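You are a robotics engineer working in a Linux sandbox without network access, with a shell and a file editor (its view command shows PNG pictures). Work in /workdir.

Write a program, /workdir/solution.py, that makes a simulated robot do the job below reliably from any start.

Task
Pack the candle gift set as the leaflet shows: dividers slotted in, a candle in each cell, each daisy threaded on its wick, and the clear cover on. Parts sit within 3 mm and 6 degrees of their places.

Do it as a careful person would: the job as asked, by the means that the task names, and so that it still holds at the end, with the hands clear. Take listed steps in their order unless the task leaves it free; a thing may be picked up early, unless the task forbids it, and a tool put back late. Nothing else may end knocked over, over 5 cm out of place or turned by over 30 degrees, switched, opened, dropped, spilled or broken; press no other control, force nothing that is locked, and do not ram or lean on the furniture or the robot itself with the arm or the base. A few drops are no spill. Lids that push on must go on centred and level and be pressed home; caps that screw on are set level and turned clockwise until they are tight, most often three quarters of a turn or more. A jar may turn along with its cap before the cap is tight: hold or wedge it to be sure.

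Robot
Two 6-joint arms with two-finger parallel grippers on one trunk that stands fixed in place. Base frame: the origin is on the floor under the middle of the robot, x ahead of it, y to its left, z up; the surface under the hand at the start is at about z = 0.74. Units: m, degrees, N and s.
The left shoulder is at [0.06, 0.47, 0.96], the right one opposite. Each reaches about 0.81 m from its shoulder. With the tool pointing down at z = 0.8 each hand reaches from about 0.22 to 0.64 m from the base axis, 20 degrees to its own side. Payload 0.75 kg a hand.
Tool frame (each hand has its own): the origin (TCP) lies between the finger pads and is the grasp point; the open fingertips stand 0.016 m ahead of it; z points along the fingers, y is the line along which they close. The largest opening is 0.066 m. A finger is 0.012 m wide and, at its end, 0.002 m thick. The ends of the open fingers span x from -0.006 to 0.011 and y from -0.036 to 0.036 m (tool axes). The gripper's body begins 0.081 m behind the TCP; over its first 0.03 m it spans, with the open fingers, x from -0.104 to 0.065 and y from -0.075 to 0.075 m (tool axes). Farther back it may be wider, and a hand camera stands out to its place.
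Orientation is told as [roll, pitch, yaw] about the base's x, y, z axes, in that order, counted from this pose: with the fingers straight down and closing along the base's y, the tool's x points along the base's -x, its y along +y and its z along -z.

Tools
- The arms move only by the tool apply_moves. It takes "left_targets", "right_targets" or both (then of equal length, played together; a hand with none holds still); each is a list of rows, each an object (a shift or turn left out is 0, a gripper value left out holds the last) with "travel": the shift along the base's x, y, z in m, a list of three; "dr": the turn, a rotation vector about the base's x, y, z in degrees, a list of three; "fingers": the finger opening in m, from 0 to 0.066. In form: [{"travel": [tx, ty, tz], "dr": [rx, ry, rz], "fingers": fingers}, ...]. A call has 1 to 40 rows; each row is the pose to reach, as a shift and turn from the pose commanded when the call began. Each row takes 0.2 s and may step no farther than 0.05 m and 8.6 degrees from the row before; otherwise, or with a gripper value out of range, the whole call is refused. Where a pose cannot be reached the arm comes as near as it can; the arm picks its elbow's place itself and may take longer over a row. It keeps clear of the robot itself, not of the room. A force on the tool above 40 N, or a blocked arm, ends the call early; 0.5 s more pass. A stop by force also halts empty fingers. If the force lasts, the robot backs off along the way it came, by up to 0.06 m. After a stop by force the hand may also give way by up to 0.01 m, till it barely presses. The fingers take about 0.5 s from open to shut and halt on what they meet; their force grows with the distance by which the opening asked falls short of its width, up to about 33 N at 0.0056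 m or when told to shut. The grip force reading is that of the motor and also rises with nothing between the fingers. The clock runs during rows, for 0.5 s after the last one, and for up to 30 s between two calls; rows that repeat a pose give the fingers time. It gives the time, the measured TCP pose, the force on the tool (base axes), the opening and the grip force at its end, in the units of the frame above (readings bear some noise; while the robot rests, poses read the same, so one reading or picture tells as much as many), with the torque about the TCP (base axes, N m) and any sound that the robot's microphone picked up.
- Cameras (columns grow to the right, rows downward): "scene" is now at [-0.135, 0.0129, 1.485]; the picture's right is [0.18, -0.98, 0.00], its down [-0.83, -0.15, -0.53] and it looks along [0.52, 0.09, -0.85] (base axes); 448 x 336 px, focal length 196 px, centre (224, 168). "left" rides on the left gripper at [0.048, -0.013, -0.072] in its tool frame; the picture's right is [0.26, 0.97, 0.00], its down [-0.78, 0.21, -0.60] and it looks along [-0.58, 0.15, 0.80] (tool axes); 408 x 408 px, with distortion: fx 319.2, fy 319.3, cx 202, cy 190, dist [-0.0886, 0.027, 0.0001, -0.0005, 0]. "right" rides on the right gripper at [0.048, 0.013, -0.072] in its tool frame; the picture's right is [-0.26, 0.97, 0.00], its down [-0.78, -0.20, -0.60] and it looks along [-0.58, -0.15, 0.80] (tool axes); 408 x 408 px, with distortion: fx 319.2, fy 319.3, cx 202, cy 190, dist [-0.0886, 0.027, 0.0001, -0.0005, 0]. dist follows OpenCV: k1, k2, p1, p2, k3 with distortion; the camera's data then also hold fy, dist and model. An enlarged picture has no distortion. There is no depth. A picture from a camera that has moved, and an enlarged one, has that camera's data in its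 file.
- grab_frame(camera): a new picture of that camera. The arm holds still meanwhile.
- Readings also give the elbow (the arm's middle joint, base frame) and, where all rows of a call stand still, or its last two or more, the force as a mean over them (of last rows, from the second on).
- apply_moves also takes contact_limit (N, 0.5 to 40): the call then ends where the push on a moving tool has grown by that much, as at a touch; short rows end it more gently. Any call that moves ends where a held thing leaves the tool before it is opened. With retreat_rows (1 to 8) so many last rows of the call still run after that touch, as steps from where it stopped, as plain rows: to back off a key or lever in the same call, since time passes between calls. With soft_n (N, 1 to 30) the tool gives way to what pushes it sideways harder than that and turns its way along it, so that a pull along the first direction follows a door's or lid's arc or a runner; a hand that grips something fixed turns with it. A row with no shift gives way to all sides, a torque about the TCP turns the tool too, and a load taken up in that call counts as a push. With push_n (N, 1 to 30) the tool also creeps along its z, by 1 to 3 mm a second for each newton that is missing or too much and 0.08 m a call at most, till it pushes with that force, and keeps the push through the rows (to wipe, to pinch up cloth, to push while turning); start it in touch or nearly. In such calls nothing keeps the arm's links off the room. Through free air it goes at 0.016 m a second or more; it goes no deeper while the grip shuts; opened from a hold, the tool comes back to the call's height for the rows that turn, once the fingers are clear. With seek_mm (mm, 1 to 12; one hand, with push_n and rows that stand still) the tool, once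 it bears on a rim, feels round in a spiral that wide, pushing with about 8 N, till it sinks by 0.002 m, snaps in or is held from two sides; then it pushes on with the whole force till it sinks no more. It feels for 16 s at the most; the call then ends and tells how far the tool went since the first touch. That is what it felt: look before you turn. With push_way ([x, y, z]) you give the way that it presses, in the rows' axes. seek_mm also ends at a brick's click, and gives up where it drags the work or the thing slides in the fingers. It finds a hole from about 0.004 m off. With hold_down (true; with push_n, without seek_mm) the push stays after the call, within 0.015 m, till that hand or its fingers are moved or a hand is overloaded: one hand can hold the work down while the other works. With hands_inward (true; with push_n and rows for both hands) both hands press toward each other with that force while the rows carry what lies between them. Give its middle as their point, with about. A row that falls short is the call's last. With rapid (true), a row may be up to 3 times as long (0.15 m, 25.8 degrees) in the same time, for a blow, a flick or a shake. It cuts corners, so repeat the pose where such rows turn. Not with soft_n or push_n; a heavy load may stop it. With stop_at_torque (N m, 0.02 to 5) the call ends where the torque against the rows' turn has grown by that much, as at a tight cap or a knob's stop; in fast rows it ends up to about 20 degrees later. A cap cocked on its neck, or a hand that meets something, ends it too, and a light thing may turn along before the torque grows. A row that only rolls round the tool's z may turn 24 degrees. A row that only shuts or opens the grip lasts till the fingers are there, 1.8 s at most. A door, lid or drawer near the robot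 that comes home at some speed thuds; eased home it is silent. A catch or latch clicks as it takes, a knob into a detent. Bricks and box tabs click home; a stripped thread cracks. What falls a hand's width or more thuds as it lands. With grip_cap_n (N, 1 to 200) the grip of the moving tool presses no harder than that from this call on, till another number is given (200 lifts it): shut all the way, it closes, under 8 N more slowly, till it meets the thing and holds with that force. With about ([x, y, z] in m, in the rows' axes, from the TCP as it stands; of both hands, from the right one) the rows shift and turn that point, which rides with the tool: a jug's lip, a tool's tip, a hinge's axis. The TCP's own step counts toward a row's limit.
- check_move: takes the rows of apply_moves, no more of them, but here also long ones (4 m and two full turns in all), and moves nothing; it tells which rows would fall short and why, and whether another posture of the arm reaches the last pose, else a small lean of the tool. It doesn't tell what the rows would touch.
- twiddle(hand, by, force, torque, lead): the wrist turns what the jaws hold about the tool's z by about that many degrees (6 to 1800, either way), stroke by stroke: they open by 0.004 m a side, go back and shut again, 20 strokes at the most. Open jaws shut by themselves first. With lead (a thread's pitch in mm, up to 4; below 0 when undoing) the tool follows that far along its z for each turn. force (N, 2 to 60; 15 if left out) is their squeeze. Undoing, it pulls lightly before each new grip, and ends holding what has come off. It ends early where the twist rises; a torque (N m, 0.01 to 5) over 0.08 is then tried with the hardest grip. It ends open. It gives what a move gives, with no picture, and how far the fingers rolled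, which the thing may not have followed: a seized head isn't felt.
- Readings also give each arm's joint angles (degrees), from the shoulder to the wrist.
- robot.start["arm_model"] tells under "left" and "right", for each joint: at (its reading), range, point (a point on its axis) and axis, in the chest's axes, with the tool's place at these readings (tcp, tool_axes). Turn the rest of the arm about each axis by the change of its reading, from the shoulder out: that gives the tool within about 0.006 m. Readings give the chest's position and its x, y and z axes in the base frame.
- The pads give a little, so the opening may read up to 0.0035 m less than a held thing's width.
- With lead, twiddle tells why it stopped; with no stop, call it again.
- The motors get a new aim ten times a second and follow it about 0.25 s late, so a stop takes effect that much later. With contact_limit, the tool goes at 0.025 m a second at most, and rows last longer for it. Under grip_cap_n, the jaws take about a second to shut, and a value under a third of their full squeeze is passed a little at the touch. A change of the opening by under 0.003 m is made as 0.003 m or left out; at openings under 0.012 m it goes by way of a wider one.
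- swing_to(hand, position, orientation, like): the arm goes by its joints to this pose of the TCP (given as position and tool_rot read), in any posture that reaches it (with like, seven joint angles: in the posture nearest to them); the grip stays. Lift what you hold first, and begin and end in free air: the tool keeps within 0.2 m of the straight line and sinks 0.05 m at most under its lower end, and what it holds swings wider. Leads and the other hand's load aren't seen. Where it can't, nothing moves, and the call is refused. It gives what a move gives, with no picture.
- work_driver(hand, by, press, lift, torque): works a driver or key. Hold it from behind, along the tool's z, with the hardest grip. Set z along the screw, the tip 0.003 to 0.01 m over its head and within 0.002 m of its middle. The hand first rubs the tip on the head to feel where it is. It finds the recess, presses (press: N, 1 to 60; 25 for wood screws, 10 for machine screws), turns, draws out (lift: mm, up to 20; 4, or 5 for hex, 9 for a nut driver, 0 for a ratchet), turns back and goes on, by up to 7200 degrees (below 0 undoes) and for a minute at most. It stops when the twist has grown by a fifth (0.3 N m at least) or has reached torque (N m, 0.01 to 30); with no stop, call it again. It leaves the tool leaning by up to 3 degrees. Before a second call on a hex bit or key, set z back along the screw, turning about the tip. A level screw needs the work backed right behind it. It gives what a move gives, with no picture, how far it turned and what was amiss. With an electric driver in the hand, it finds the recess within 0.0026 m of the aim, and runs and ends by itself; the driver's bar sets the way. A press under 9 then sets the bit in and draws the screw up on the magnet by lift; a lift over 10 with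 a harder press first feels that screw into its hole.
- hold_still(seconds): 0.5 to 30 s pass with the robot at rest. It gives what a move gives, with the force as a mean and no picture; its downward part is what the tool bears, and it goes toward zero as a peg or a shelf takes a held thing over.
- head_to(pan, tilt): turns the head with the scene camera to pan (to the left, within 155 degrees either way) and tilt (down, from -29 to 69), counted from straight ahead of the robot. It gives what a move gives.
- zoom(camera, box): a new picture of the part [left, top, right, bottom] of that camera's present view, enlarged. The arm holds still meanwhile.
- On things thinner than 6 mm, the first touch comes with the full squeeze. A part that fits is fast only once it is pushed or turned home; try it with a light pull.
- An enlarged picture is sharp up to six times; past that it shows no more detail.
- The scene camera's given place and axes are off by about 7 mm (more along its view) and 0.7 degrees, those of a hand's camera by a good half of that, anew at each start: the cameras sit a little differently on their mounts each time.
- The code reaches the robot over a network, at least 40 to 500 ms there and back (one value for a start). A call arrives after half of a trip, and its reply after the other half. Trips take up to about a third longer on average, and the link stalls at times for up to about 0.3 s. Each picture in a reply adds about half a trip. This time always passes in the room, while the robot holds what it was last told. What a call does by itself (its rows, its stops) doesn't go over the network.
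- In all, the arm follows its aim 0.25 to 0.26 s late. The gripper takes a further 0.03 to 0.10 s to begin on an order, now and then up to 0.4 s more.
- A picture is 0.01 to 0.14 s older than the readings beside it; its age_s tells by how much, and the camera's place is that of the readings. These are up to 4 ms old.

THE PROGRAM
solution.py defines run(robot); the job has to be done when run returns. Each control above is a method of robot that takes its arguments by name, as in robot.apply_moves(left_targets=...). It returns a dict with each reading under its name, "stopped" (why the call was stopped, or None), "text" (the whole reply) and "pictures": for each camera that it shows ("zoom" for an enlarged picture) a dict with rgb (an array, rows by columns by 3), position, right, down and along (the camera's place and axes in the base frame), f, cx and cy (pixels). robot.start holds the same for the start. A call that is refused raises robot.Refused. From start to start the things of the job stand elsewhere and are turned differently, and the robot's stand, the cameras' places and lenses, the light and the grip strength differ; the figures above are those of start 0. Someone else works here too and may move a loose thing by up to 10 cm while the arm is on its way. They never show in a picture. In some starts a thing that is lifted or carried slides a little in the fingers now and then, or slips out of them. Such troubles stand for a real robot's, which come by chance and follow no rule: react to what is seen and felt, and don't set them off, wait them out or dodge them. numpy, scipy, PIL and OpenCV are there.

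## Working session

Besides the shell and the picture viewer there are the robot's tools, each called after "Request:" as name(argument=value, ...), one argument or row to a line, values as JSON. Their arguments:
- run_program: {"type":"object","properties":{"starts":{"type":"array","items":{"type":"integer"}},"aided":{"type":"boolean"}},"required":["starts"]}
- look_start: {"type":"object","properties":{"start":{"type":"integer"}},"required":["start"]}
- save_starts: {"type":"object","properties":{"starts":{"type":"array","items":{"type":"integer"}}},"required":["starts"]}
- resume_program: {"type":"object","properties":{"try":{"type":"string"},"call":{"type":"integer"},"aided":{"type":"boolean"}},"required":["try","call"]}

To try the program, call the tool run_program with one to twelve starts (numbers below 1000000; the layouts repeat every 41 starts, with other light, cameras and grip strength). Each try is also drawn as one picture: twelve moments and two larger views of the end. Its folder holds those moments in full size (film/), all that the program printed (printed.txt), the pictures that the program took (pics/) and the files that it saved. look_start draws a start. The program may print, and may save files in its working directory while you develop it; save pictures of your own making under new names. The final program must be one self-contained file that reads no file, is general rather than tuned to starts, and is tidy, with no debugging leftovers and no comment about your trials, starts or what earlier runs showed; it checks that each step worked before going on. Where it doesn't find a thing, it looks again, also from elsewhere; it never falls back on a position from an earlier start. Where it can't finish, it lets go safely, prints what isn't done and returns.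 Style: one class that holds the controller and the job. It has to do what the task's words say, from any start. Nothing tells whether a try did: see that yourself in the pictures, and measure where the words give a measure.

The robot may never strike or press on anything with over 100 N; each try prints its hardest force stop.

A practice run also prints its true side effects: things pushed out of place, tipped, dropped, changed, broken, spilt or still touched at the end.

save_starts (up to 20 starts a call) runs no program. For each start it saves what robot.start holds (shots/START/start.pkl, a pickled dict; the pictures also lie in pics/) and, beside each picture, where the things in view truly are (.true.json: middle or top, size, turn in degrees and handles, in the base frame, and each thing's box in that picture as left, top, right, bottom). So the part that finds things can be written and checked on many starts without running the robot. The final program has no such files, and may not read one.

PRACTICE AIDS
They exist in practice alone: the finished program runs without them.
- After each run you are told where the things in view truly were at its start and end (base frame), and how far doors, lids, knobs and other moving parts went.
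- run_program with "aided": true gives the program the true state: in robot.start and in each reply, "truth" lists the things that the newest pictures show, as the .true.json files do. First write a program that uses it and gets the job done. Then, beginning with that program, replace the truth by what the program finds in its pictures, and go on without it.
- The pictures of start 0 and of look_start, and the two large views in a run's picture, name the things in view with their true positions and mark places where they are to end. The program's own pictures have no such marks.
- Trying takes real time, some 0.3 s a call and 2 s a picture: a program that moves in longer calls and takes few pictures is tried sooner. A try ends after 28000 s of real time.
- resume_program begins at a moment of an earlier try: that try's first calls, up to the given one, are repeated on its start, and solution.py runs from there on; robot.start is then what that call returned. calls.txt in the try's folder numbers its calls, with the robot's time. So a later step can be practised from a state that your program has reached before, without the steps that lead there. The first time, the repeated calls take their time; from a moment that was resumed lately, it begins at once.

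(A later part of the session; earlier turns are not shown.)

```bash
cd /workdir && cat src/b_models.py src/d_room.py
```

```text
# ---------------------------------------------------------------------------- the things

SHADES = {  # typical colour of a side and of a top
    "tray": ((150, 80, 110), (215, 150, 185)), "board": ((100, 70, 45), (125, 115, 150)),
    "table": ((100, 100, 100), (190, 192, 195)), "wood": ((105, 80, 50), (160, 130, 90)),
    "card": ((140, 130, 120), (205, 205, 200)), "ribbon": ((170, 40, 85), (215, 55, 110)),
    "over bevel": ((185, 115, 150), (215, 150, 185)), "under bevel": ((150, 80, 110), (185, 115, 150)),
    "unknown": ((135, 120, 150), (135, 120, 150)), "screen": ((1, 1, 1), (1, 1, 1)),
}
FLOOR, WALL, PITCH = 0.005, 0.0274, 0.062   # the tray's floor and wall heights, and its cell size
CARD, THICK = 0.034, 0.0025                 # height and thickness of a divider


def box(middle, size, low, high, stuff):
    middle, half = np.array(middle, float), np.array(size) / 2
    return np.r_[middle - half, low], np.r_[middle + half, high], stuff


def tray_boxes():
    """The tray: its floor, its walls, whose outer edge is bevelled, and the ribs that take the dividers."""
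    boxes = [box((0, 0), (0.1412, 0.2652), 0, FLOOR, "tray")]
    for side in (1, -1):
        for inner, outer, top, stuff in ((0.0619, 0.0625, WALL, "tray"), (0.0625, 0.0633, WALL, "over bevel"),
                                         (0.0633, 0.0646, 0.0246, "under bevel")):
            middle, thick = side * (inner + outer) / 2, outer - inner
            boxes += [box((middle, 0), (thick, 2 * (outer + PITCH)), FLOOR, top, stuff),
                      box((0, middle + side * PITCH), (2 * outer, thick), FLOOR, top, stuff)]
        for (rib, thick, top), way in product(((0.00265, 0.0021, 0.021), (0.00425, 0.0011, 0.026)), (1, -1)):
            boxes.append(box((way * rib, side * 0.12175), (thick, 0.0043), FLOOR, top, "tray"))
            boxes += [box((side * 0.05975, k * PITCH + way * rib), (0.0043, thick), FLOOR, top, "tray") for k in (-1, 0, 1)]
    return boxes


def divider_boxes(long):
    """A divider that runs along y: a full strip, and a strip that the notches cut."""
    length, notches = (0.246, (-PITCH, 0, PITCH)) if long else (0.122, (0,))
    ends = [-length / 2] + [n + side * 0.00155 for n in notches for side in (-1, 1)] + [length / 2]
    full, cut = (0, CARD / 2) if long else (CARD / 2, 0)
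    return [box((0, 0), (THICK, length), full, full + CARD / 2, "card")] + [
        box((0, (a + b) / 2), (THICK, b - a), cut, cut + CARD / 2, "card") for a, b in zip(ends[::2], ends[1::2])]


def moved_boxes(boxes, frame):
    corners = [carry(frame, [low, high]) for low, high, _ in boxes]
    return [(c.min(0), c.max(0), b[2]) for c, b in zip(corners, boxes)]


STANDS = [level(-0.107, 0, 0)] + [level(-0.148, y, 0) for y in (-0.155, 0, 0.155)]   # on the board
SLOTS = [level(0, 0, FLOOR)] + [level(0, k * PITCH, FLOOR, 90) for k in (-1, 0, 1)]  # in the tray
GROUND = [box((0, 0), (2, 2), -0.02, 0, "board")]
TABLE_TOP = [box((0, 0), (2, 2), -0.03, TABLE - BOARD, "table")]


def stand_boxes():
    return [box(stand[:2, 3] + (side * 0.0048, end * (0.04 if k else 0.09)), (0.006, 0.012), 0, 0.012, "wood")
            for k, stand in enumerate(STANDS) for side in (1, -1) for end in (1, -1)]


def board_boxes(standing):
    """The work board and the dividers that stand on it, seen from the tray's usual place."""
    return [box((-0.06, 0), (0.318, 0.798), TABLE - BOARD, 0, "board")] + stand_boxes() + [
        part for k in standing for part in moved_boxes(divider_boxes(k == 0), STANDS[k])]


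def cast(eye, ways, low, high):
    """Distance to the first box that each ray meets, that box, and whether it meets its top."""
    scale = (1 / np.where(np.abs(ways) < 1e-9, 1e-9, ways)).T[..., None]
    a, b = scale * (low - eye).T[:, None], scale * (high - eye).T[:, None]
    entries = np.minimum(a, b)
    enter = entries.max(0)
    distance = np.where((enter < np.maximum(a, b).min(0)) & (enter > 0), enter, 9.0)
    first = np.arange(len(ways)), distance.argmin(1)
    return distance[first], first[1], entries[2][first] == enter[first]


def box_model(boxes, scenery=(), spacing=0.004):
    """Model of a thing made of boxes. Scenery stands behind it or hides it, and isn't fitted."""
    points, tangents = [], []
    for low, high, stuff in boxes:
        for axis, corner in product(range(3), product((0, 1), repeat=2)):
            length = high[axis] - low[axis]
            if length > 0.004:
                count, margin = int(length / (spacing * (3 if stuff == "board" else 1))) + 1, min(0.003 / length, 0.3)
                part = np.tile(np.insert(np.array(corner, float), axis, 0), (count, 1))
                part[:, axis] = np.linspace(margin, 1 - margin, count)
                points.append(low + part * (high - low))
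                tangents.append(np.tile(np.eye(3)[axis], (count, 1)))
    points, tangents = np.vstack(points), np.vstack(tangents)
    every = list(boxes) + list(scenery) + [box((0, 0), (4, 4), -0.3, -0.2, "unknown")]
    low, high = (np.array([b[k] for b in every]) for k in (0, 1))
    shades = np.log(np.array([SHADES[b[2]] for b in every]) + 8.0)
    screens = np.array([b[2] == "screen" for b in every])

    def model(view, place):
        pixels, normals = edge_normals(view, place, points, tangents)
        near = np.flatnonzero(sample(view.free, pixels) > 0.99)
        if not len(near):
            return points[near], tangents[near], points[near]
        eye = carry(inv(place), view.pose[:3, 3])
        (d1, box1, top1), (d2, box2, top2) = (
            cast(eye, rays(view, pixels[near] + side * normals[near]) @ place[:3, :3], low, high) for side in (0.2, -0.2))
        change = shades[box1, top1.astype(int)] - shades[box2, top2.astype(int)]
        shown = np.abs(np.minimum(d1, d2) - norm(points[near] - eye, axis=1)) < 0.002
        shown &= (norm(change, axis=1) > 0.1) & ~screens[box1] & ~screens[box2]
        return points[near[shown]], tangents[near[shown]], change[shown]

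    return model


def finger_model(opening):
    """The outline of the two fingers as the hand's own camera sees it, in the tool frame."""
    outline = 1e-3 * np.array([(-17.03, 3.85, -24), (-2.73, -0.1, 16), (6.97, -0.03, 16),
                               (6.97, 2.32, 16), (13.19, 14.8, -14)]) + (0, opening / 2, 0)
    points, tangents = [], []
    for side, (k, count) in product((1, -1), ((0, 24), (1, 7), (3, 20))):
        a, b = outline[k:k + 2] * (1, side, 1)
        points.append(np.linspace(a, b, count + 2)[1:-1])
        tangents.append(np.tile(side * unit(b - a), (count, 1)))
    points, tangents = np.vstack(points), np.vstack(tangents)
    return lambda view, place: (points, tangents, -np.ones_like(points))


RING = np.arange(2.5, 360, 5)
OUT, ALONG = circle(1, 0, RING), circle(1, 0, RING + 90)
WAX, WICK = 0.0491, 0.0691          # heights of a candle's wax and of its wick's tip
GLASS = (0, 0.007, 0.014, 0.021, 0.032, 0.047), (0.0123, 0.0128, 0.0168, 0.0193, 0.0205, 0.021)    # heights, radii
LID = 0.082                         # height of the cover's top
DARKER = -np.ones(3)
TINTS = {   # how each colour stands out from what is around it
    "ivory": (0.3, 1, 0.3), "lilac": (0, -1, 1), "ribbon": (0.35, -1, -0.55), "card": (-0.2, 1, -0.5),
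    "orange": (0.8, 0, -1), "pink": (1, -1, 0), "teal": (-1, 0.6, 0.3),
}


def facing(view, place, parts):
    """A model's edges out of parts: points, tangents, a way across, the change of colour that way, which show."""
    points, tangents, across, change = (
        np.vstack([np.broadcast_to(part[k], part[0].shape)[np.broadcast_to(part[4], len(part[0]))] for part in parts])
        for k in range(4))
    if not len(points):
        return points, tangents, change
    pixels, normals = edge_normals(view, place, points, tangents)
    side = ((project(view, carry(place, points + 1e-4 * across)) - pixels) * normals).sum(1)
    clear = np.abs(side) * pixel_size(view, place[:3, 3]) > 2e-5
    return points[clear], tangents[clear], (np.sign(side)[:, None] * change)[clear]


def lobed(radius, swell, height, rise):
    """Points and tangents of a curve that follows a candle's six lobes."""
    def curve(angles):
        lobe = np.abs(np.cos(np.radians(3 * angles)))
        return circle(radius + swell * lobe ** 0.53, height + rise * lobe ** 0.6, angles)
    return curve(RING), unit(curve(RING + 0.5) - curve(RING - 0.5))


def candle_model(colour):
    wax, outer, inner = lobed(0.01866, 0.00133, WAX, 0), *(lobed(r, 0.00187, 0.0492, 0.00587) for r in (0.02084, 0.01896))
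    heights = np.linspace(0.002, 0.046, 23)[:, None]

    def model(view, place):
        eye = carry(inv(place), view.pose[:3, 3])
        way, side = unit(eye - WAX * UP), unit(np.cross(UP, eye))
        near, above = OUT @ way, way[2] > 0.15
        gap = norm(np.cross(wax[0][:, None] - inner[0], way), axis=2).min(1)
        parts = [(*wax, -OUT, TINTS[colour], above & (near < 0) & (gap > 0.0012)),
                 (*outer, -OUT, DARKER, above | (near > 0.2)), (*inner, OUT, DARKER, above)]
        stem = np.linspace(WAX + 0.002, WICK - 0.002, 8)[:, None] * UP
        on_wax = above & ((stem[:, 2] - WAX) * norm(way[:2]) < 0.018 * way[2])
        parts += [(stem + 0.00123 * k * side, UP, -k * side, (-0.3, -0.3, -1), on_wax) for k in (1, -1)]
        if tilt_of(place) > 30 and way[2] < 0.75:
            profile = [heights * UP + np.interp(heights, *GLASS) * k * side for k in (1, -1)]
            parts += [(edge, unit(np.gradient(edge, axis=0)), -k * side, DARKER, True) for edge, k in zip(profile, (1, -1))]
            parts += [(circle(0.0123, 0, RING), ALONG, UP, DARKER, (near * way[2] > 0) & (RING % 10 < 5)),
                      (circle(0.0128, 0.007, RING), ALONG, -UP, DARKER, (near > 0.2) & (RING % 10 < 5))]
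        return facing(view, place, parts)

    return model


def daisy_model(colour):
    hub = {"orange": (0, 1, -0.3), "pink": (0.2, 1, -1), "teal": (1, 0.2, -1)}[colour]

    def model(view, place):
        near = OUT @ unit(carry(inv(place), view.pose[:3, 3]))
        return facing(view, place, [(circle(0.00202, 0.009, RING), ALONG, OUT, (1, 1, 0.2), RING % 10 < 5),
                                    (circle(0.00511, 0.00833, RING), ALONG, -OUT, hub, near < 0.1),
                                    (circle(0.00511, 0.0067, RING), ALONG, -OUT, hub, near > 0.3)])

    return model


def prism(outline, half, axis):
    """The corners of the two faces of a body that is an outline (in mm) drawn out along an axis."""
    return 1e-3 * np.array([np.insert(np.array(outline, float), axis, end, 1) for end in (-half, half)])


def outline_model(prisms, tint, spacing):
    """Model of a thing of one colour that is made of prisms: its outline against whatever lies behind."""
    rims, points, tangents = [], [], []
    for faces in prisms:
        following = np.roll(faces, -1, 1)
        counts = (norm(following[0] - faces[0], axis=1) / 0.012).astype(int) + 1
        rims.append(np.hstack([np.linspace(faces[:, k], following[:, k], n, False, axis=1) for k, n in enumerate(counts)]))
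        for a, b in list(zip(faces.reshape(-1, 3), following.reshape(-1, 3))) + list(zip(*faces)):
            count = int(2 * (norm(b - a) / spacing) ** 0.6) + 1
            points.append(np.linspace(a, b, count + 2)[1:-1])
            tangents.append(np.tile(unit(b - a), (count, 1)))
    points, tangents = np.vstack(points), np.vstack(tangents)

    def model(view, place):
        cover = np.zeros(2 * np.array(view.free.shape), np.uint8)
        for rim in rims:
            world = carry(place, rim)
            ahead = ((world - view.pose[:3, 3]) @ view.pose[:3, 2] > 0.02).all(0)
            corners = np.round(32 * project(view, world)).astype(np.int32)
            for k in np.flatnonzero(ahead & np.roll(ahead, 1)):
                cv2.fillConvexPoly(cover, corners[[0, 0, 1, 1], [k - 1, k, k, k - 1]], 255, shift=4)
            for face in corners[:, ahead] if ahead.any() else ():
                cv2.fillPoly(cover, [face.copy()], 255, shift=4)
        pixels, normals = edge_normals(view, place, points, tangents)
        side = np.subtract(*(sample(cover, 2 * (pixels + k * normals)) / 255 for k in (1.2, -1.2)))
        shown = (np.abs(side) > 0.9) & ((carry(place, points) - view.pose[:3, 3]) @ view.pose[:3, 2] > 0.03)
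        return points[shown], tangents[shown], side[shown, None] * np.array(tint)

    return model


def card_model(long):
    """A divider, with its cut corners and the funnels of its notches."""
    half, notches = (123, (-62, 0, 62)) if long else (61, (0,))
    notch = np.array([(-3.55, 34), (-1.55, 31), (-1.55, 17), (1.55, 17), (1.55, 31), (3.55, 34)])
    end = np.array([(half - 2, 34), (half, 32), (half, 2), (half - 2, 0)])
    outline = np.vstack([notch + (y, 0) for y in notches] + [end, end[::-1] * (-1, 1)])
    return outline_model([prism(outline if long else (0, 34) - outline, 500 * THICK, 0)], TINTS["card"], 0.0012)


def cover_model():
    """The ribbon that runs round the cover, with its knot and two loops."""
    strips = [[(-69.1, 82), (69.1, 82), (69.1, 81), (-69.1, 81)]]
    strips += [[(x, 2.5), (x, 82), (x * 0.99, 82), (x * 0.99, 2.5)] for x in (-69.1, 69.1)]
    loop = np.array([(8, 86), (8, 92), (35, 95), (40, 92), (41, 88), (39, 84), (35, 83)])
    knot = [(-10, 82), (-10, 97), (-6, 101), (6, 101), (10, 97), (10, 82)]
    return outline_model([prism(strip, 7, 1) for strip in strips] + [prism(loop * (k, 1), 8, 0) for k in (1, -1)]
                         + [prism(knot, 10, 0)], TINTS["ribbon"], 0.0025)


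@lru_cache(maxsize=None)
def model_of(kind, colour):
    if colour == "card":
        return card_model(kind == "long divider")
    return cover_model() if kind == "cover" else {"candle": candle_model, "daisy": daisy_model}[kind](colour)


@lru_cache(maxsize=None)
def tray_model(slots):
    dividers = [part for k in slots for part in moved_boxes(divider_boxes(k == 0), SLOTS[k])]
    return box_model(tray_boxes() + dividers, GROUND)


# ---------------------------------------------------------------------------- room to move

def spaced(half, gap):
    return np.linspace(-half, half, int(2 * half / gap) + 2)


def frame_points(half_x, half_y, heights, gap):
    return np.vstack([lattice((-half_x, half_x), spaced(half_y, gap), heights),
                      lattice(spaced(half_x, gap), (-half_y, half_y), heights)])


def grasps(points, leans, bearing=90):
    """Poses, in a thing's frame, of a tool that has its fingertips at one of some points."""
    return [pose(point - leaning(bearing, lean) @ (0.002 + 0.006 * np.sin(np.radians(lean)), 0, TIP), leaning(bearing, lean))
            for point, lean in product(np.array(points, float), leans)]


ROUND = np.arange(0, 360, 30)
LEANS = (0, 8, 15, 22, 28, 35, -10, -20)
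# For each kind of thing: points on its surface; the middle and radius of what is looked at; its grasps and
# the turns that leave it the same; the opening to come with, the openings that hold it, and the force to use;
# the height above its place at which it is looked at, and the height and tolerance at which it is lined up.
KINDS = {
    "long divider": Bag(
        cloud=lattice((-0.0015, 0.0015), spaced(0.123, 0.008), (0, CARD)), middle=CARD / 2 * UP, radius=None,
        grasps=grasps([(0, 0.022, 0.022)], LEANS), spins=(0, 180), opening=0.02, widths=(-1, 0.005), force=200,
        hover=0.04, gate=0.026, tolerance=0.0005),
    "short divider": Bag(
        cloud=lattice((-0.0015, 0.0015), spaced(0.061, 0.008), (0, CARD)), middle=CARD / 2 * UP, radius=None,
        grasps=grasps([(0, -0.03, 0.022), (0, 0.024, 0.022)], LEANS), spins=(0, 180), opening=0.02,
        widths=(-1, 0.005), force=200, hover=0.05, gate=0.037, tolerance=0.0005),
    "candle": Bag(
        cloud=np.vstack([circle(0.013, 0, ROUND[::2]), circle(0.0195, 0.021, ROUND), circle(0.021, 0.04, ROUND),
                         circle(0.0227, 0.055, ROUND), WICK * UP]), middle=0.045 * UP, radius=0.04,
        grasps=grasps([0.038 * UP], LEANS + (45,)), spins=range(0, 360, 15), opening=0.06, widths=(0.034, 0.048),
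        force=200, hover=0.045, gate=0.006, tolerance=0.001),
    "daisy": Bag(
        cloud=np.vstack([circle(0.013, 0, ROUND), circle(0.0135, 0.007, ROUND), 0.009 * UP]), middle=0.008 * UP,
        radius=0.022, grasps=grasps([0.001 * UP], LEANS), spins=range(0, 360, 15), opening=0.038,
        widths=(0.02, 0.031), force=15, hover=0.05, gate=0.023, tolerance=0.0005),
    "cover": Bag(
        cloud=np.vstack([frame_points(0.069, 0.131, (0, 0.04, LID), 0.015), lattice(0, spaced(0.038, 0.015), 0.101),
                         lattice(spaced(0.05, 0.025), spaced(0.11, 0.025), LID)]), middle=LID * UP, radius=None,
        grasps=grasps([0.085 * UP], LEANS), spins=(0, 180), opening=0.05, widths=(0.014, 0.026), force=200,
        hover=0.085, gate=0.028, tolerance=0.001),
}
TRAY_POINTS = frame_points(0.0645, 0.1265, WALL, 0.008)
STAND_POINTS = np.vstack([lattice((low[0], high[0]), (low[1], high[1]), high[2]) for low, high, _ in stand_boxes()])
LEAFLET = carry(pose((0.125, 0, TABLE - BOARD), turn((0, 29, 0))), lattice(0, spaced(0.28, 0.025), 0.15 + spaced(0.15, 0.025)))


def ground_under(board, points):
    local = carry(inv(board), points)
    return np.where((np.abs(local[..., 0] + 0.06) < 0.159) & (np.abs(local[..., 1]) < 0.399), BOARD, TABLE)


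def clearance(tool, opening, points, load=None, graze=0.0):
    """The least room round the gripper and the thing that it carries; the fingertips may go `graze` lower."""
    tips = carry(tool, lattice((-0.003, 0.007), (-opening / 2, opening / 2), TIP))
    body = carry(tool, np.vstack([lattice((-0.105, 0.04), (-0.078, 0.078), -0.076), lattice(0.07, (-0.03, 0.03), -0.064)]))
    gaps = [gripper_gap(carry(inv(tool), points), opening).min(), tips[:, 2].min() + graze - BOARD, body[:, 2].min() - BOARD]
    if load:
        cloud, place = KINDS[load.kind].cloud, tool @ load.in_hand
        local = carry(inv(place), points)
        outside = np.maximum(np.maximum(cloud.min(0) - local, local - cloud.max(0)), 0)
        gaps += [norm(outside, axis=1).min(), carry(place, cloud)[:, 2].min() - BOARD]
    return min(gaps)


def raised(arm, tool, height):
    """The tool lifted to a height, and drawn toward the shoulder as far as its reach demands."""
    tool = shifted(tool, max(height - tool[2, 3], 0) * UP)
    wrist = wrist_of(arm, tool)[0]
    excess = norm(wrist[:2]) - np.sqrt((REACH - 0.006) ** 2 - wrist[2] ** 2)
    return shifted(tool, -max(excess, 0) * unit(wrist * (1, 1, 0)))


def best_pose(arm, tools, opening, points, rise):
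    """Of some tool poses, the one with most room and the easiest posture from which the arm can also rise."""
    rated = []
    for tool in tools:
        wrist, roll = wrist_of(arm, shifted(tool, rise * UP))
        if norm(wrist) < REACH - 0.002:
            aside = abs(unit(np.cross(UP, wrist)) @ tool[:3, 2])
            room = min(clearance(tool, opening, points, graze=0.02), 0.008)
            rated.append(Bag(tool=tool, room=room, merit=room - 1.5e-5 * abs(roll) - 0.004 * aside))
    for option in sorted(rated, key=lambda option: -option.merit):
        if option.room > 0 and all(workable(arm, joints_for(arm, shifted(option.tool, up * UP))) for up in (0, rise)):
            return option
    return None


# The leaflet: the cells from the far right to the near left, with each one's candle and daisy.
CELLS = [(1, -3, "lilac", None), (-1, -3, "ivory", "orange"), (1, -1, "ivory", "pink"), (-1, -1, "ivory", "teal"),
         (1, 1, "ivory", "teal"), (-1, 1, "ivory", "pink"), (1, 3, "ivory", "orange"), (-1, 3, "lilac", None)]


def list_goals():
    """What is to go where in the tray, in the leaflet's order."""
    def goal(kind, colour, place, base=None):
        return Bag(kind=kind, colour=colour, place=place, base=base, thing=None)

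    dividers = [goal("short divider" if k else "long divider", "card", slot) for k, slot in enumerate(SLOTS)]
    candles = [goal("candle", wax, level(x * PITCH / 2, y * PITCH / 2, FLOOR)) for x, y, wax, _ in CELLS]
    daisies = [goal("daisy", cell[3], shifted(base.place, WAX * UP), base) for cell, base in zip(CELLS, candles) if cell[3]]
    return dividers + candles + daisies + [goal("cover", "ribbon", level(0, 0, FLOOR))]
```

```bash
cd /workdir && cat src/c_arms.py src/e_motion.py
```

```text
# ---------------------------------------------------------------------------- the arms

JOINTS = [0, 1, 3, 4, 5, 6]     # the third of the seven joints is fixed
REACH = 0.594                   # the farthest that the wrist goes from the shoulder
# How far an arm may differ from its readings: joint zeros, a step of its foot, a step of its tool.
DOUBT = np.array([0.5, 0.7, 1.0, 2.5, 2.5, 2.5, 0.015, 0.015, 0.006, 0.1, 0.1, 1.0] + [0.001] * 3 + [0.2] * 3)


def read_pose(reply, hand):
    axes = Rotation.from_euler("xyz", reply[hand + "_tool_rot"], degrees=True).as_matrix() @ DOWN
    return pose(reply[hand + "_position"], axes)


def make_arm(start, hand):
    model, chest = start["arm_model"][hand], np.array(start["chest position"])
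    u, _, v = np.linalg.svd(np.array(model["tool_axes"]).T)
    points, picture = np.array(model["point"])[JOINTS] + chest, start["pictures"][hand]
    mount = inv(read_pose(start, hand)) @ camera_pose(picture)
    return Bag(hand=hand, points=points, axes=unit(np.array(model["axis"])[JOINTS]), shoulder=points[1],
               zero=np.array(model["at"])[JOINTS], home=pose(model["tcp"] + chest, u @ v),
               limits=np.array(model["range"])[JOINTS], errors=np.zeros(18), spread=np.diag(DOUBT),
               stated_mount=mount, mount=mount, lens=make_view(picture, mount),
               command=read_pose(start, hand), unsure=False, held=None)


def forward(arm, joints):
    """The tool's pose as it would be read, and its shift and turn per degree of each joint."""
    frame, axes, points = np.eye(4), np.empty((6, 3)), np.empty((6, 3))
    for k in range(6):
        axes[k], points[k] = frame[:3, :3] @ arm.axes[k], carry(frame, arm.points[k])
        spin = turn(arm.axes[k] * (joints[k] - arm.zero[k]))
        frame = frame @ pose(arm.points[k] - spin @ arm.points[k], spin)
    frame = frame @ arm.home
    return frame, np.vstack([np.radians(np.cross(axes, frame[:3, 3] - points)).T, axes.T])


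def inverse(arm, goal, joints):
    for _ in range(40):
        frame, slopes = forward(arm, joints)
        miss = step_between(frame, goal).reshape(2, 3) @ frame[:3, :3].T
        change = np.linalg.lstsq(slopes, miss.ravel(), rcond=None)[0]
        joints = joints + change * min(1, 15 / max(np.abs(change).max(), 1e-9))
        if np.abs(change).max() < 1e-3:
            return joints
    return None


def foot_of(arm, errors):
    shoulder = pose(arm.shoulder)
    return stepped(shoulder, errors[6:12]) @ inv(shoulder)


def true_tool(arm, joints, errors=None):
    errors = arm.errors if errors is None else errors
    return stepped(foot_of(arm, errors) @ forward(arm, joints + errors[:6])[0], errors[12:])


def wrist_of(arm, tool):
    """The wrist's place from the shoulder, and the tool's roll out of the arm's plane."""
    wrist = tool[:3, 3] - WRIST * tool[:3, 2] - arm.shoulder - arm.errors[6:9]
    across = np.cross(UP, wrist)
    return wrist, np.degrees(np.arctan2(-across @ tool[:3, 0], across @ tool[:3, 1]))


def joints_for(arm, tool, near=None):
    """The joint readings at which the tool truly has this pose; None if there are none."""
    if near is None:
        wrist, roll = wrist_of(arm, tool)
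        near = np.array([arm.axes[0, 2] * heading(wrist), 20, 80, 0, 60, -roll * arm.axes[5] @ arm.home[:3, 2]])
    goal = inv(foot_of(arm, arm.errors)) @ tool @ inv(stepped(np.eye(4), arm.errors[12:]))
    joints = inverse(arm, goal, near + arm.errors[:6])
    return None if joints is None else joints - arm.errors[:6]


def workable(arm, joints):
    """Whether a posture keeps off the joints' limits and off the wrist's dead point."""
    if joints is None:
        return False
    wrist = carry(forward(arm, joints)[0], (0, 0, -WRIST)) - arm.shoulder
    return (norm(wrist) < REACH and norm(wrist[:2]) > 0.2 and joints[4] > 18 and abs(joints[3]) < 100
            and (np.abs(joints - arm.limits.mean(1)) < np.diff(arm.limits)[:, 0] / 2 - 4).all())


def line(arm, joints, tool):
    """Postures that lead the tool straight from a posture to a pose; None if it can't follow."""
    start, postures = true_tool(arm, joints), [joints]
    step = step_between(start, tool)
    for share in np.linspace(0, 1, int(norm(step[:3]) / 0.02 + norm(step[3:]) / 10) + 2)[1:]:
        postures.append(joints_for(arm, stepped(start, share * step), postures[-1]))
        if postures[-1] is None:
            return None
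    return np.array(postures)


def leaning(bearing, lean, roll=0.0):
    """Axes of a tool whose tip leans from straight down toward a compass bearing."""
    return turn((0, 0, bearing)) @ turn((0, -lean, 0)) @ DOWN @ turn((0, 0, roll))


def motor_lead(arm, joints, ways):
    """How far the motors must be told beyond a posture, against weight and against friction."""
    tool, slopes = forward(arm, joints)
    levers = np.degrees(slopes[2])
    wrist_lever = norm((tool[:3, 3] - WRIST * tool[:3, 2] - arm.shoulder)[:2])
    sag = np.array([0, 0.066 - 2.4 * wrist_lever, -0.47, 2.6 * levers[3], 0.9 * levers[4], 0])
    return sag + ways * (0.13, 0.22 - 0.55 * sag[1], 0.38, 0, 0, 0)


def seen_slopes(arm, joints, thing):
    """A fixed thing's pose in the hand camera's frame, and how it changes with the arm's errors."""
    seen = [inv(true_tool(arm, joints, arm.errors + probe) @ arm.mount) @ thing
            for probe in np.vstack([np.zeros(18), np.diag(DOUBT * 1e-3)])]
    return seen[0], np.stack([step_between(seen[0], other) for other in seen[1:]], 1) / (DOUBT * 1e-3)


def calibrate(arm, sightings, thing):
    """Find the arm's errors that best explain its sightings of a thing at a known place."""
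    slack = np.diag(np.square([0.00025] * 3 + [0.1] * 3))
    for lap in range(4):
        normal, pull = np.diag(DOUBT ** -2), arm.errors / DOUBT ** 2
        for sighting in sightings:
            seen, slopes = seen_slopes(arm, sighting.joints, thing)
            miss = step_between(sighting.seen, seen)
            weight = sighting.sharpness @ inv(np.eye(6) + slack @ sighting.sharpness)
            sighting.strain = miss @ weight @ miss
            weight = weight / (1 + (lap > 1) * sighting.strain / 25)
            normal, pull = normal + slopes.T @ weight @ slopes, pull + slopes.T @ weight @ miss
        arm.errors = arm.errors - np.linalg.solve(normal, pull)
    arm.spread = np.linalg.cholesky(inv(normal))


# Views of the board for learning an arm: the point aimed at, the tool's bearing, lean and roll, the range.
STUDIES = [(-0.05, 0.03, 0, 5, 0, 0.33), (-0.08, 0.1, 30, 20, 0, 0.3), (-0.06, 0.0, -50, 0, 0, 0.26),
           (-0.1, 0.12, 0, -15, 0, 0.24), (-0.06, 0.08, 0, 12, 80, 0.24), (-0.06, 0.05, 0, 12, -90, 0.24),
           (-0.02, -0.06, 0, 25, 0, 0.24), (-0.1, -0.08, 45, 5, 0, 0.22)]


# ---------------------------------------------------------------------------- the job

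class CandlePacker:
    """Controls the two arms and the cameras, and packs the set with them."""

    def __init__(self, robot):
        self.robot = robot
        self.left, self.right = self.arms = [make_arm(robot.start, hand) for hand in ("left", "right")]
        for arm in self.arms:
            self.read(arm, robot.start)
        self.head, self.head_error = None, np.eye(4)
        self.board = self.tray = None
        self.things, self.goals = [], list_goals()

    # ------------------------------------------------------------------------ moving

    def read(self, arm, reply):
        arm.joints = np.array(reply[arm.hand + "_joint angles"])[JOINTS]
        arm.opening = reply[arm.hand + "_opening"]
        self.note(arm, read_pose(reply, arm.hand))

    def note(self, arm, reading):
        joints = inverse(arm, reading, arm.joints)
        arm.joints = arm.joints if joints is None else joints
        arm.tool = true_tool(arm, arm.joints)

    def send(self, arm, commands, fingers=None, **options):
        """Play commanded poses, and tell whether the arm got through them."""
        poses = [arm.command]
        for command in commands:
            step = step_between(poses[-1], command)
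            parts = int(max(norm(step[:3]) / 0.048, norm(step[3:]) / 8.3)) + 1
            poses += [stepped(poses[-1], step * (k + 1) / parts) for k in range(parts)]
        grip = {} if fingers is None else {"fingers": float(fingers)}
        for first in range(1, len(poses), 40):
            part = np.array(poses[first:first + 40])
            turns = Rotation.from_matrix(part[:, :3, :3] @ arm.command[:3, :3].T).as_rotvec(degrees=True)
            rows = [dict(travel=shift.tolist(), dr=spin.tolist(), **grip)
                    for shift, spin in zip(part[:, :3, 3] - arm.command[:3, 3], turns)]
            reply = self.robot.apply_moves(**{arm.hand + "_targets": rows}, **options)
            self.read(arm, reply)
            arm.command = part[-1]
            if reply["stopped"]:
                arm.command, arm.unsure = forward(arm, arm.joints + motor_lead(arm, arm.joints, 0))[0], True
                return False
        return True

    def follow(self, arm, legs, pace=0.045, fingers=None):
        """Run through lists of postures, easing into each one's end and leading the soft joints."""
        commands = []
        for leg in legs:
            tools = [forward(arm, joints)[0] for joints in leg]
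            steps = np.array([step_between(a, b) for a, b in zip(tools, tools[1:])])
            effort = np.r_[0, np.cumsum(np.maximum(norm(steps[:, :3], axis=1) / pace, norm(steps[:, 3:], axis=1) / 8))]
            speeds = np.r_[0.35, np.ones(max(int(effort[-1]), 1)), 0.5, 0.15]
            share = np.r_[0, np.cumsum(speeds)] / speeds.sum()
            postures = np.stack([np.interp(share * effort[-1], effort, column) for column in leg.T], 1)
            ways = np.tanh(np.diff(postures, axis=0) / np.diff(share)[:, None] / 0.08)
            commands += [forward(arm, q + motor_lead(arm, q, way))[0] for q, way in zip(postures[1:], ways)]
        through = self.send(arm, commands, fingers)
        if through and arm.unsure:
            arm.command, arm.unsure = forward(arm, arm.joints + motor_lead(arm, arm.joints, ways[-1]))[0], False
        return through

    def straight(self, arm, tool, pace=0.02, fingers=None):
        leg = line(arm, arm.joints, tool)
        return leg is not None and self.follow(arm, [leg], pace, fingers)

    def approach(self, arm, tool, point, tolerance):
        """Come down to a pose so that a point of the tool arrives within a tolerance of its place.

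        The joints stick in small moves, so a miss is mended by a new run-up that is aimed off by part of it.
        """
        out = unit((tool[:3, 3] - arm.shoulder) * (1, 1, 0))
        across, aim, miss = np.cross(UP, out), shifted(tool, 0.0006 * (out + UP)), np.ones(3)
        for lap in range(8):
            if lap and abs(miss @ across) < tolerance:
                goal, run_up = shifted(aim, (arm.tool - aim)[:3, 3] @ across * across), 0.016 * UP
            else:
                goal, run_up = aim, 0.016 * UP + 0.003 * across
            high = line(arm, arm.joints, shifted(goal, run_up))
            low = None if high is None else line(arm, high[-1], goal)
            if low is None or not self.follow(arm, [high, low], 0.02):
                return False
            miss = carry(tool, point) - carry(arm.tool, point)
            self.trace("miss", np.array([out, across, UP]) @ miss, tool[:3, :3] @ step_between(tool, arm.tool)[3:])
            if max(abs(miss @ out), abs(miss @ across)) < tolerance * (1 + 0.1 * lap):
                return True
            aim = shifted(aim, miss / (1.5 + lap))
        return False

    def sink(self, arm, depth, pace=0.006):
        """Go on straight down from an approach, with the first joint's motor left slack."""
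        wrists = [carry(tool, (0, 0, -WRIST)) - arm.shoulder for tool in (arm.command, forward(arm, arm.joints)[0])]
        across = unit(np.cross(UP, wrists[1]))
        start = shifted(arm.command, -(wrists[0] @ across) * across)
        return self.send(arm, [shifted(start, -fall * UP) for fall in np.linspace(0, depth, int(depth / pace) + 2)[1:]])

    def grip(self, arm, opening, **options):
        self.send(arm, [arm.command] * 2, opening, **options)

    def swing_aside(self, arm):
        """The first move, by which the commanded pose becomes known."""
        arm.command = self.rest_pose(arm)
        angles = Rotation.from_matrix(arm.command[:3, :3] @ DOWN).as_euler("xyz", degrees=True)
        self.read(arm, self.robot.swing_to(hand=arm.hand, position=arm.command[:3, 3].tolist(),
                                           orientation=angles.tolist()))

    def rest_pose(self, arm):
        return pose((0.33, arm.shoulder[1], 1.1), DOWN)

    def obstacles(self, *spared):
        loose = [thing for thing in self.things if not any(thing is other for other in spared)]
        return np.vstack([carry(self.board, STAND_POINTS), carry(self.board, LEAFLET), carry(self.tray, TRAY_POINTS)]
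                         + [carry(thing.pose, KINDS[thing.kind].cloud) for thing in loose])

    def travel(self, arm, tool, fingers=None):
        """Go to a pose through free air, passing as high as the things on the way demand."""
        points, opening = self.obstacles(arm.held), max(arm.opening, fingers or 0)
        goal, routes = joints_for(arm, tool), []
        for height in np.arange(min(arm.tool[2, 3], tool[2, 3]), 1.12, 0.02) if goal is not None else ():
            rise, fall = (line(arm, joints, raised(arm, end, height)) for joints, end in ((arm.joints, arm.tool), (goal, tool)))
            if rise is None or fall is None:
                continue
            cross = np.linspace(rise[-1], fall[-1], int(np.abs(rise[-1] - fall[-1]).max() / 2) + 2)
            room = min(clearance(true_tool(arm, joints), opening, points, arm.held) for joints in cross)
            routes.append((room, [leg for leg in (rise, cross, fall[::-1]) if np.ptp(leg, axis=0).max() > 0.5]))
            if room > 0.018:
                break
        if not routes:
            return False
        return self.follow(arm, max(routes, key=lambda route: route[0])[1] or [np.array([arm.joints, goal])], fingers=fingers)

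    def park(self, arm):
        if norm((arm.tool - self.rest_pose(arm))[:3, 3]) > 0.05:
            self.travel(arm, self.rest_pose(arm))

    # ------------------------------------------------------------------------ looking

    def picture(self, camera, view, middle, radius):
        """The camera's whole picture, or the part of its view within a radius of a point."""
        size = np.array(view.free.shape[::-1], float)
        scale = np.clip(2 * radius / pixel_size(view, middle) / size[0], 1 / 6, 1) if radius else 1
        if scale > 0.85:
            return self.robot.grab_frame(camera=camera)["pictures"][camera]
        corner = np.clip(project(view, middle) - scale * size / 2, 0, (1 - scale) * size)
        return self.robot.zoom(camera=camera, box=np.r_[corner, corner + scale * size].tolist())["pictures"]["zoom"]

    def look(self, arm, middle=None, radius=None):
        arm.lens.pose = arm.tool @ arm.mount
        picture = self.picture(arm.hand, arm.lens, middle, radius)
        self.note(arm, camera_pose(picture) @ inv(arm.stated_mount))
        view = make_view(picture, arm.tool @ arm.mount)
        hide_fingers(view, arm.tool, arm.opening)
        return view

    def overlook(self, middle=None, radius=None):
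        picture = self.picture("scene", self.head, middle, radius)
        return make_view(picture, self.head_error @ camera_pose(picture))

    def aim(self, arm, middle, axes, distance, room=0.02):
        """A pose with these axes from which the hand's camera sees a point, farther off if need be."""
        points, inward = self.obstacles(arm.held), unit((arm.shoulder - middle) * (1, 1, 0))
        for back, aside in sorted(product(np.arange(0, 0.16, 0.02), repeat=2), key=lambda more: more[0] + 1.5 * more[1]):
            camera = middle - (distance + back) * axes @ unit(np.array([-0.5, 0, 0.87])) + aside * inward
            tool = pose(camera - axes @ arm.mount[:3, 3], axes)
            if (aside < 0.4 * (distance + back) and norm(wrist_of(arm, tool)[0]) < REACH
                    and clearance(tool, WIDE, points) > room and workable(arm, joints_for(arm, tool))):
                return tool
        return None

    # ------------------------------------------------------------------------ getting ready

    def find_board(self):
        """Find the board by the pink tray on it, and correct the head camera's pose by the board."""
        self.robot.head_to(pan=6, tilt=48)
        picture = self.robot.grab_frame(camera="scene")["pictures"]["scene"]
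        self.head = make_view(picture, camera_pose(picture))
        grid = np.stack(np.meshgrid(np.arange(0.25, 0.72, 0.004), np.arange(-0.45, 0.55, 0.004), BOARD + 0.01), -1)[:, :, 0]
        tone = sample(self.head.tone, project(self.head, grid))
        pink = tone[..., 0] - tone[..., 1]
        pink = cv2.blur(np.clip(pink - np.median(pink), 0, 0.25), (33, 64))
        x, y, _ = grid[np.unravel_index(pink.argmax(), pink.shape)]
        model = box_model(tray_boxes() + board_boxes(range(4)), TABLE_TOP)
        place, spread = level(x, y, BOARD), np.array([0.012, 0.012, 0.012, 0.8, 0.8, 1.5])
        view = self.overlook(carry(place, (-0.06, 0, 0)), 0.45)
        found = fit([view], model, hunt(view, model, place, spread, (0.012, 0.006, 0.003, 0.002)), spread,
                    (0.006, 0.004, 0.003), place)
        closer = self.overlook(carry(found.pose, (-0.06, 0, 0)), 0.23)
        found = fit([view, closer], model, found.pose, spread, (0.003, 0.002), place)
        if found.share < 0.35:
            raise RuntimeError("the work board was not found")
        self.board = self.tray = level(*found.pose[:2, 3], BOARD)
        self.head_error = self.board @ inv(found.pose)
        self.head.pose = self.head_error @ self.head.pose
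        return found

    def learn_camera(self, arm):
        """Find how the hand's camera sits, by the fingers that it sees."""
        view, model = self.look(arm), finger_model(arm.opening)
        view.pose, view.free = arm.stated_mount, np.ones_like(view.free)
        spread = np.array([0.003] * 3 + [0.4] * 3)
        found = fit([view], model, hunt(view, model, np.eye(4), spread, (0.003, 0.0015, 0.0007)), spread,
                    (0.0015, 0.0007, 0.0005), np.eye(4), grain=0)
        if found.share > 0.6:
            arm.mount = inv(found.pose) @ arm.stated_mount
        return found.share > 0.6

    def learn_arm(self, arm):
        """Look at the board from many sides and find how the arm differs from its readings."""
        model, sightings = box_model(tray_boxes() + board_boxes(range(4)), TABLE_TOP), []
        toward = np.sign(arm.shoulder[1])
        for x, y, swing, lean, roll, distance in STUDIES:
            middle = carry(self.board, (x, y if toward > 0 else -0.13 - 0.5 * y, 0))
            tool = self.aim(arm, middle, leaning(heading(middle - arm.shoulder) + swing * toward, lean, roll * toward), distance, 0.045)
            if tool is None or not self.travel(arm, tool):
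                continue
            if not sightings:
                self.learn_camera(arm)
            view = self.look(arm)
            spread = seen_slopes(arm, arm.joints, self.board)[1] @ arm.spread
            spread = np.linalg.cholesky(spread @ spread.T + np.diag(np.square([0.001] * 3 + [0.25] * 3)))
            found = fit([view], model, hunt(view, model, self.board, spread, (0.008, 0.004, 0.002, 0.001, 0.0007)),
                        spread, (0.003, 0.0015, 0.001), self.board)
            if found.share > 0.45:
                sightings.append(Bag(joints=arm.joints, seen=inv(view.pose) @ found.pose, sharpness=found.sharpness))
                calibrate(arm, sightings, self.board)
                arm.tool = true_tool(arm, arm.joints)
            self.trace("study", arm, view, model, found, sightings)
        if len(sightings) < 4:
            raise RuntimeError(f"the {arm.hand} hand's camera could not find the board")
```

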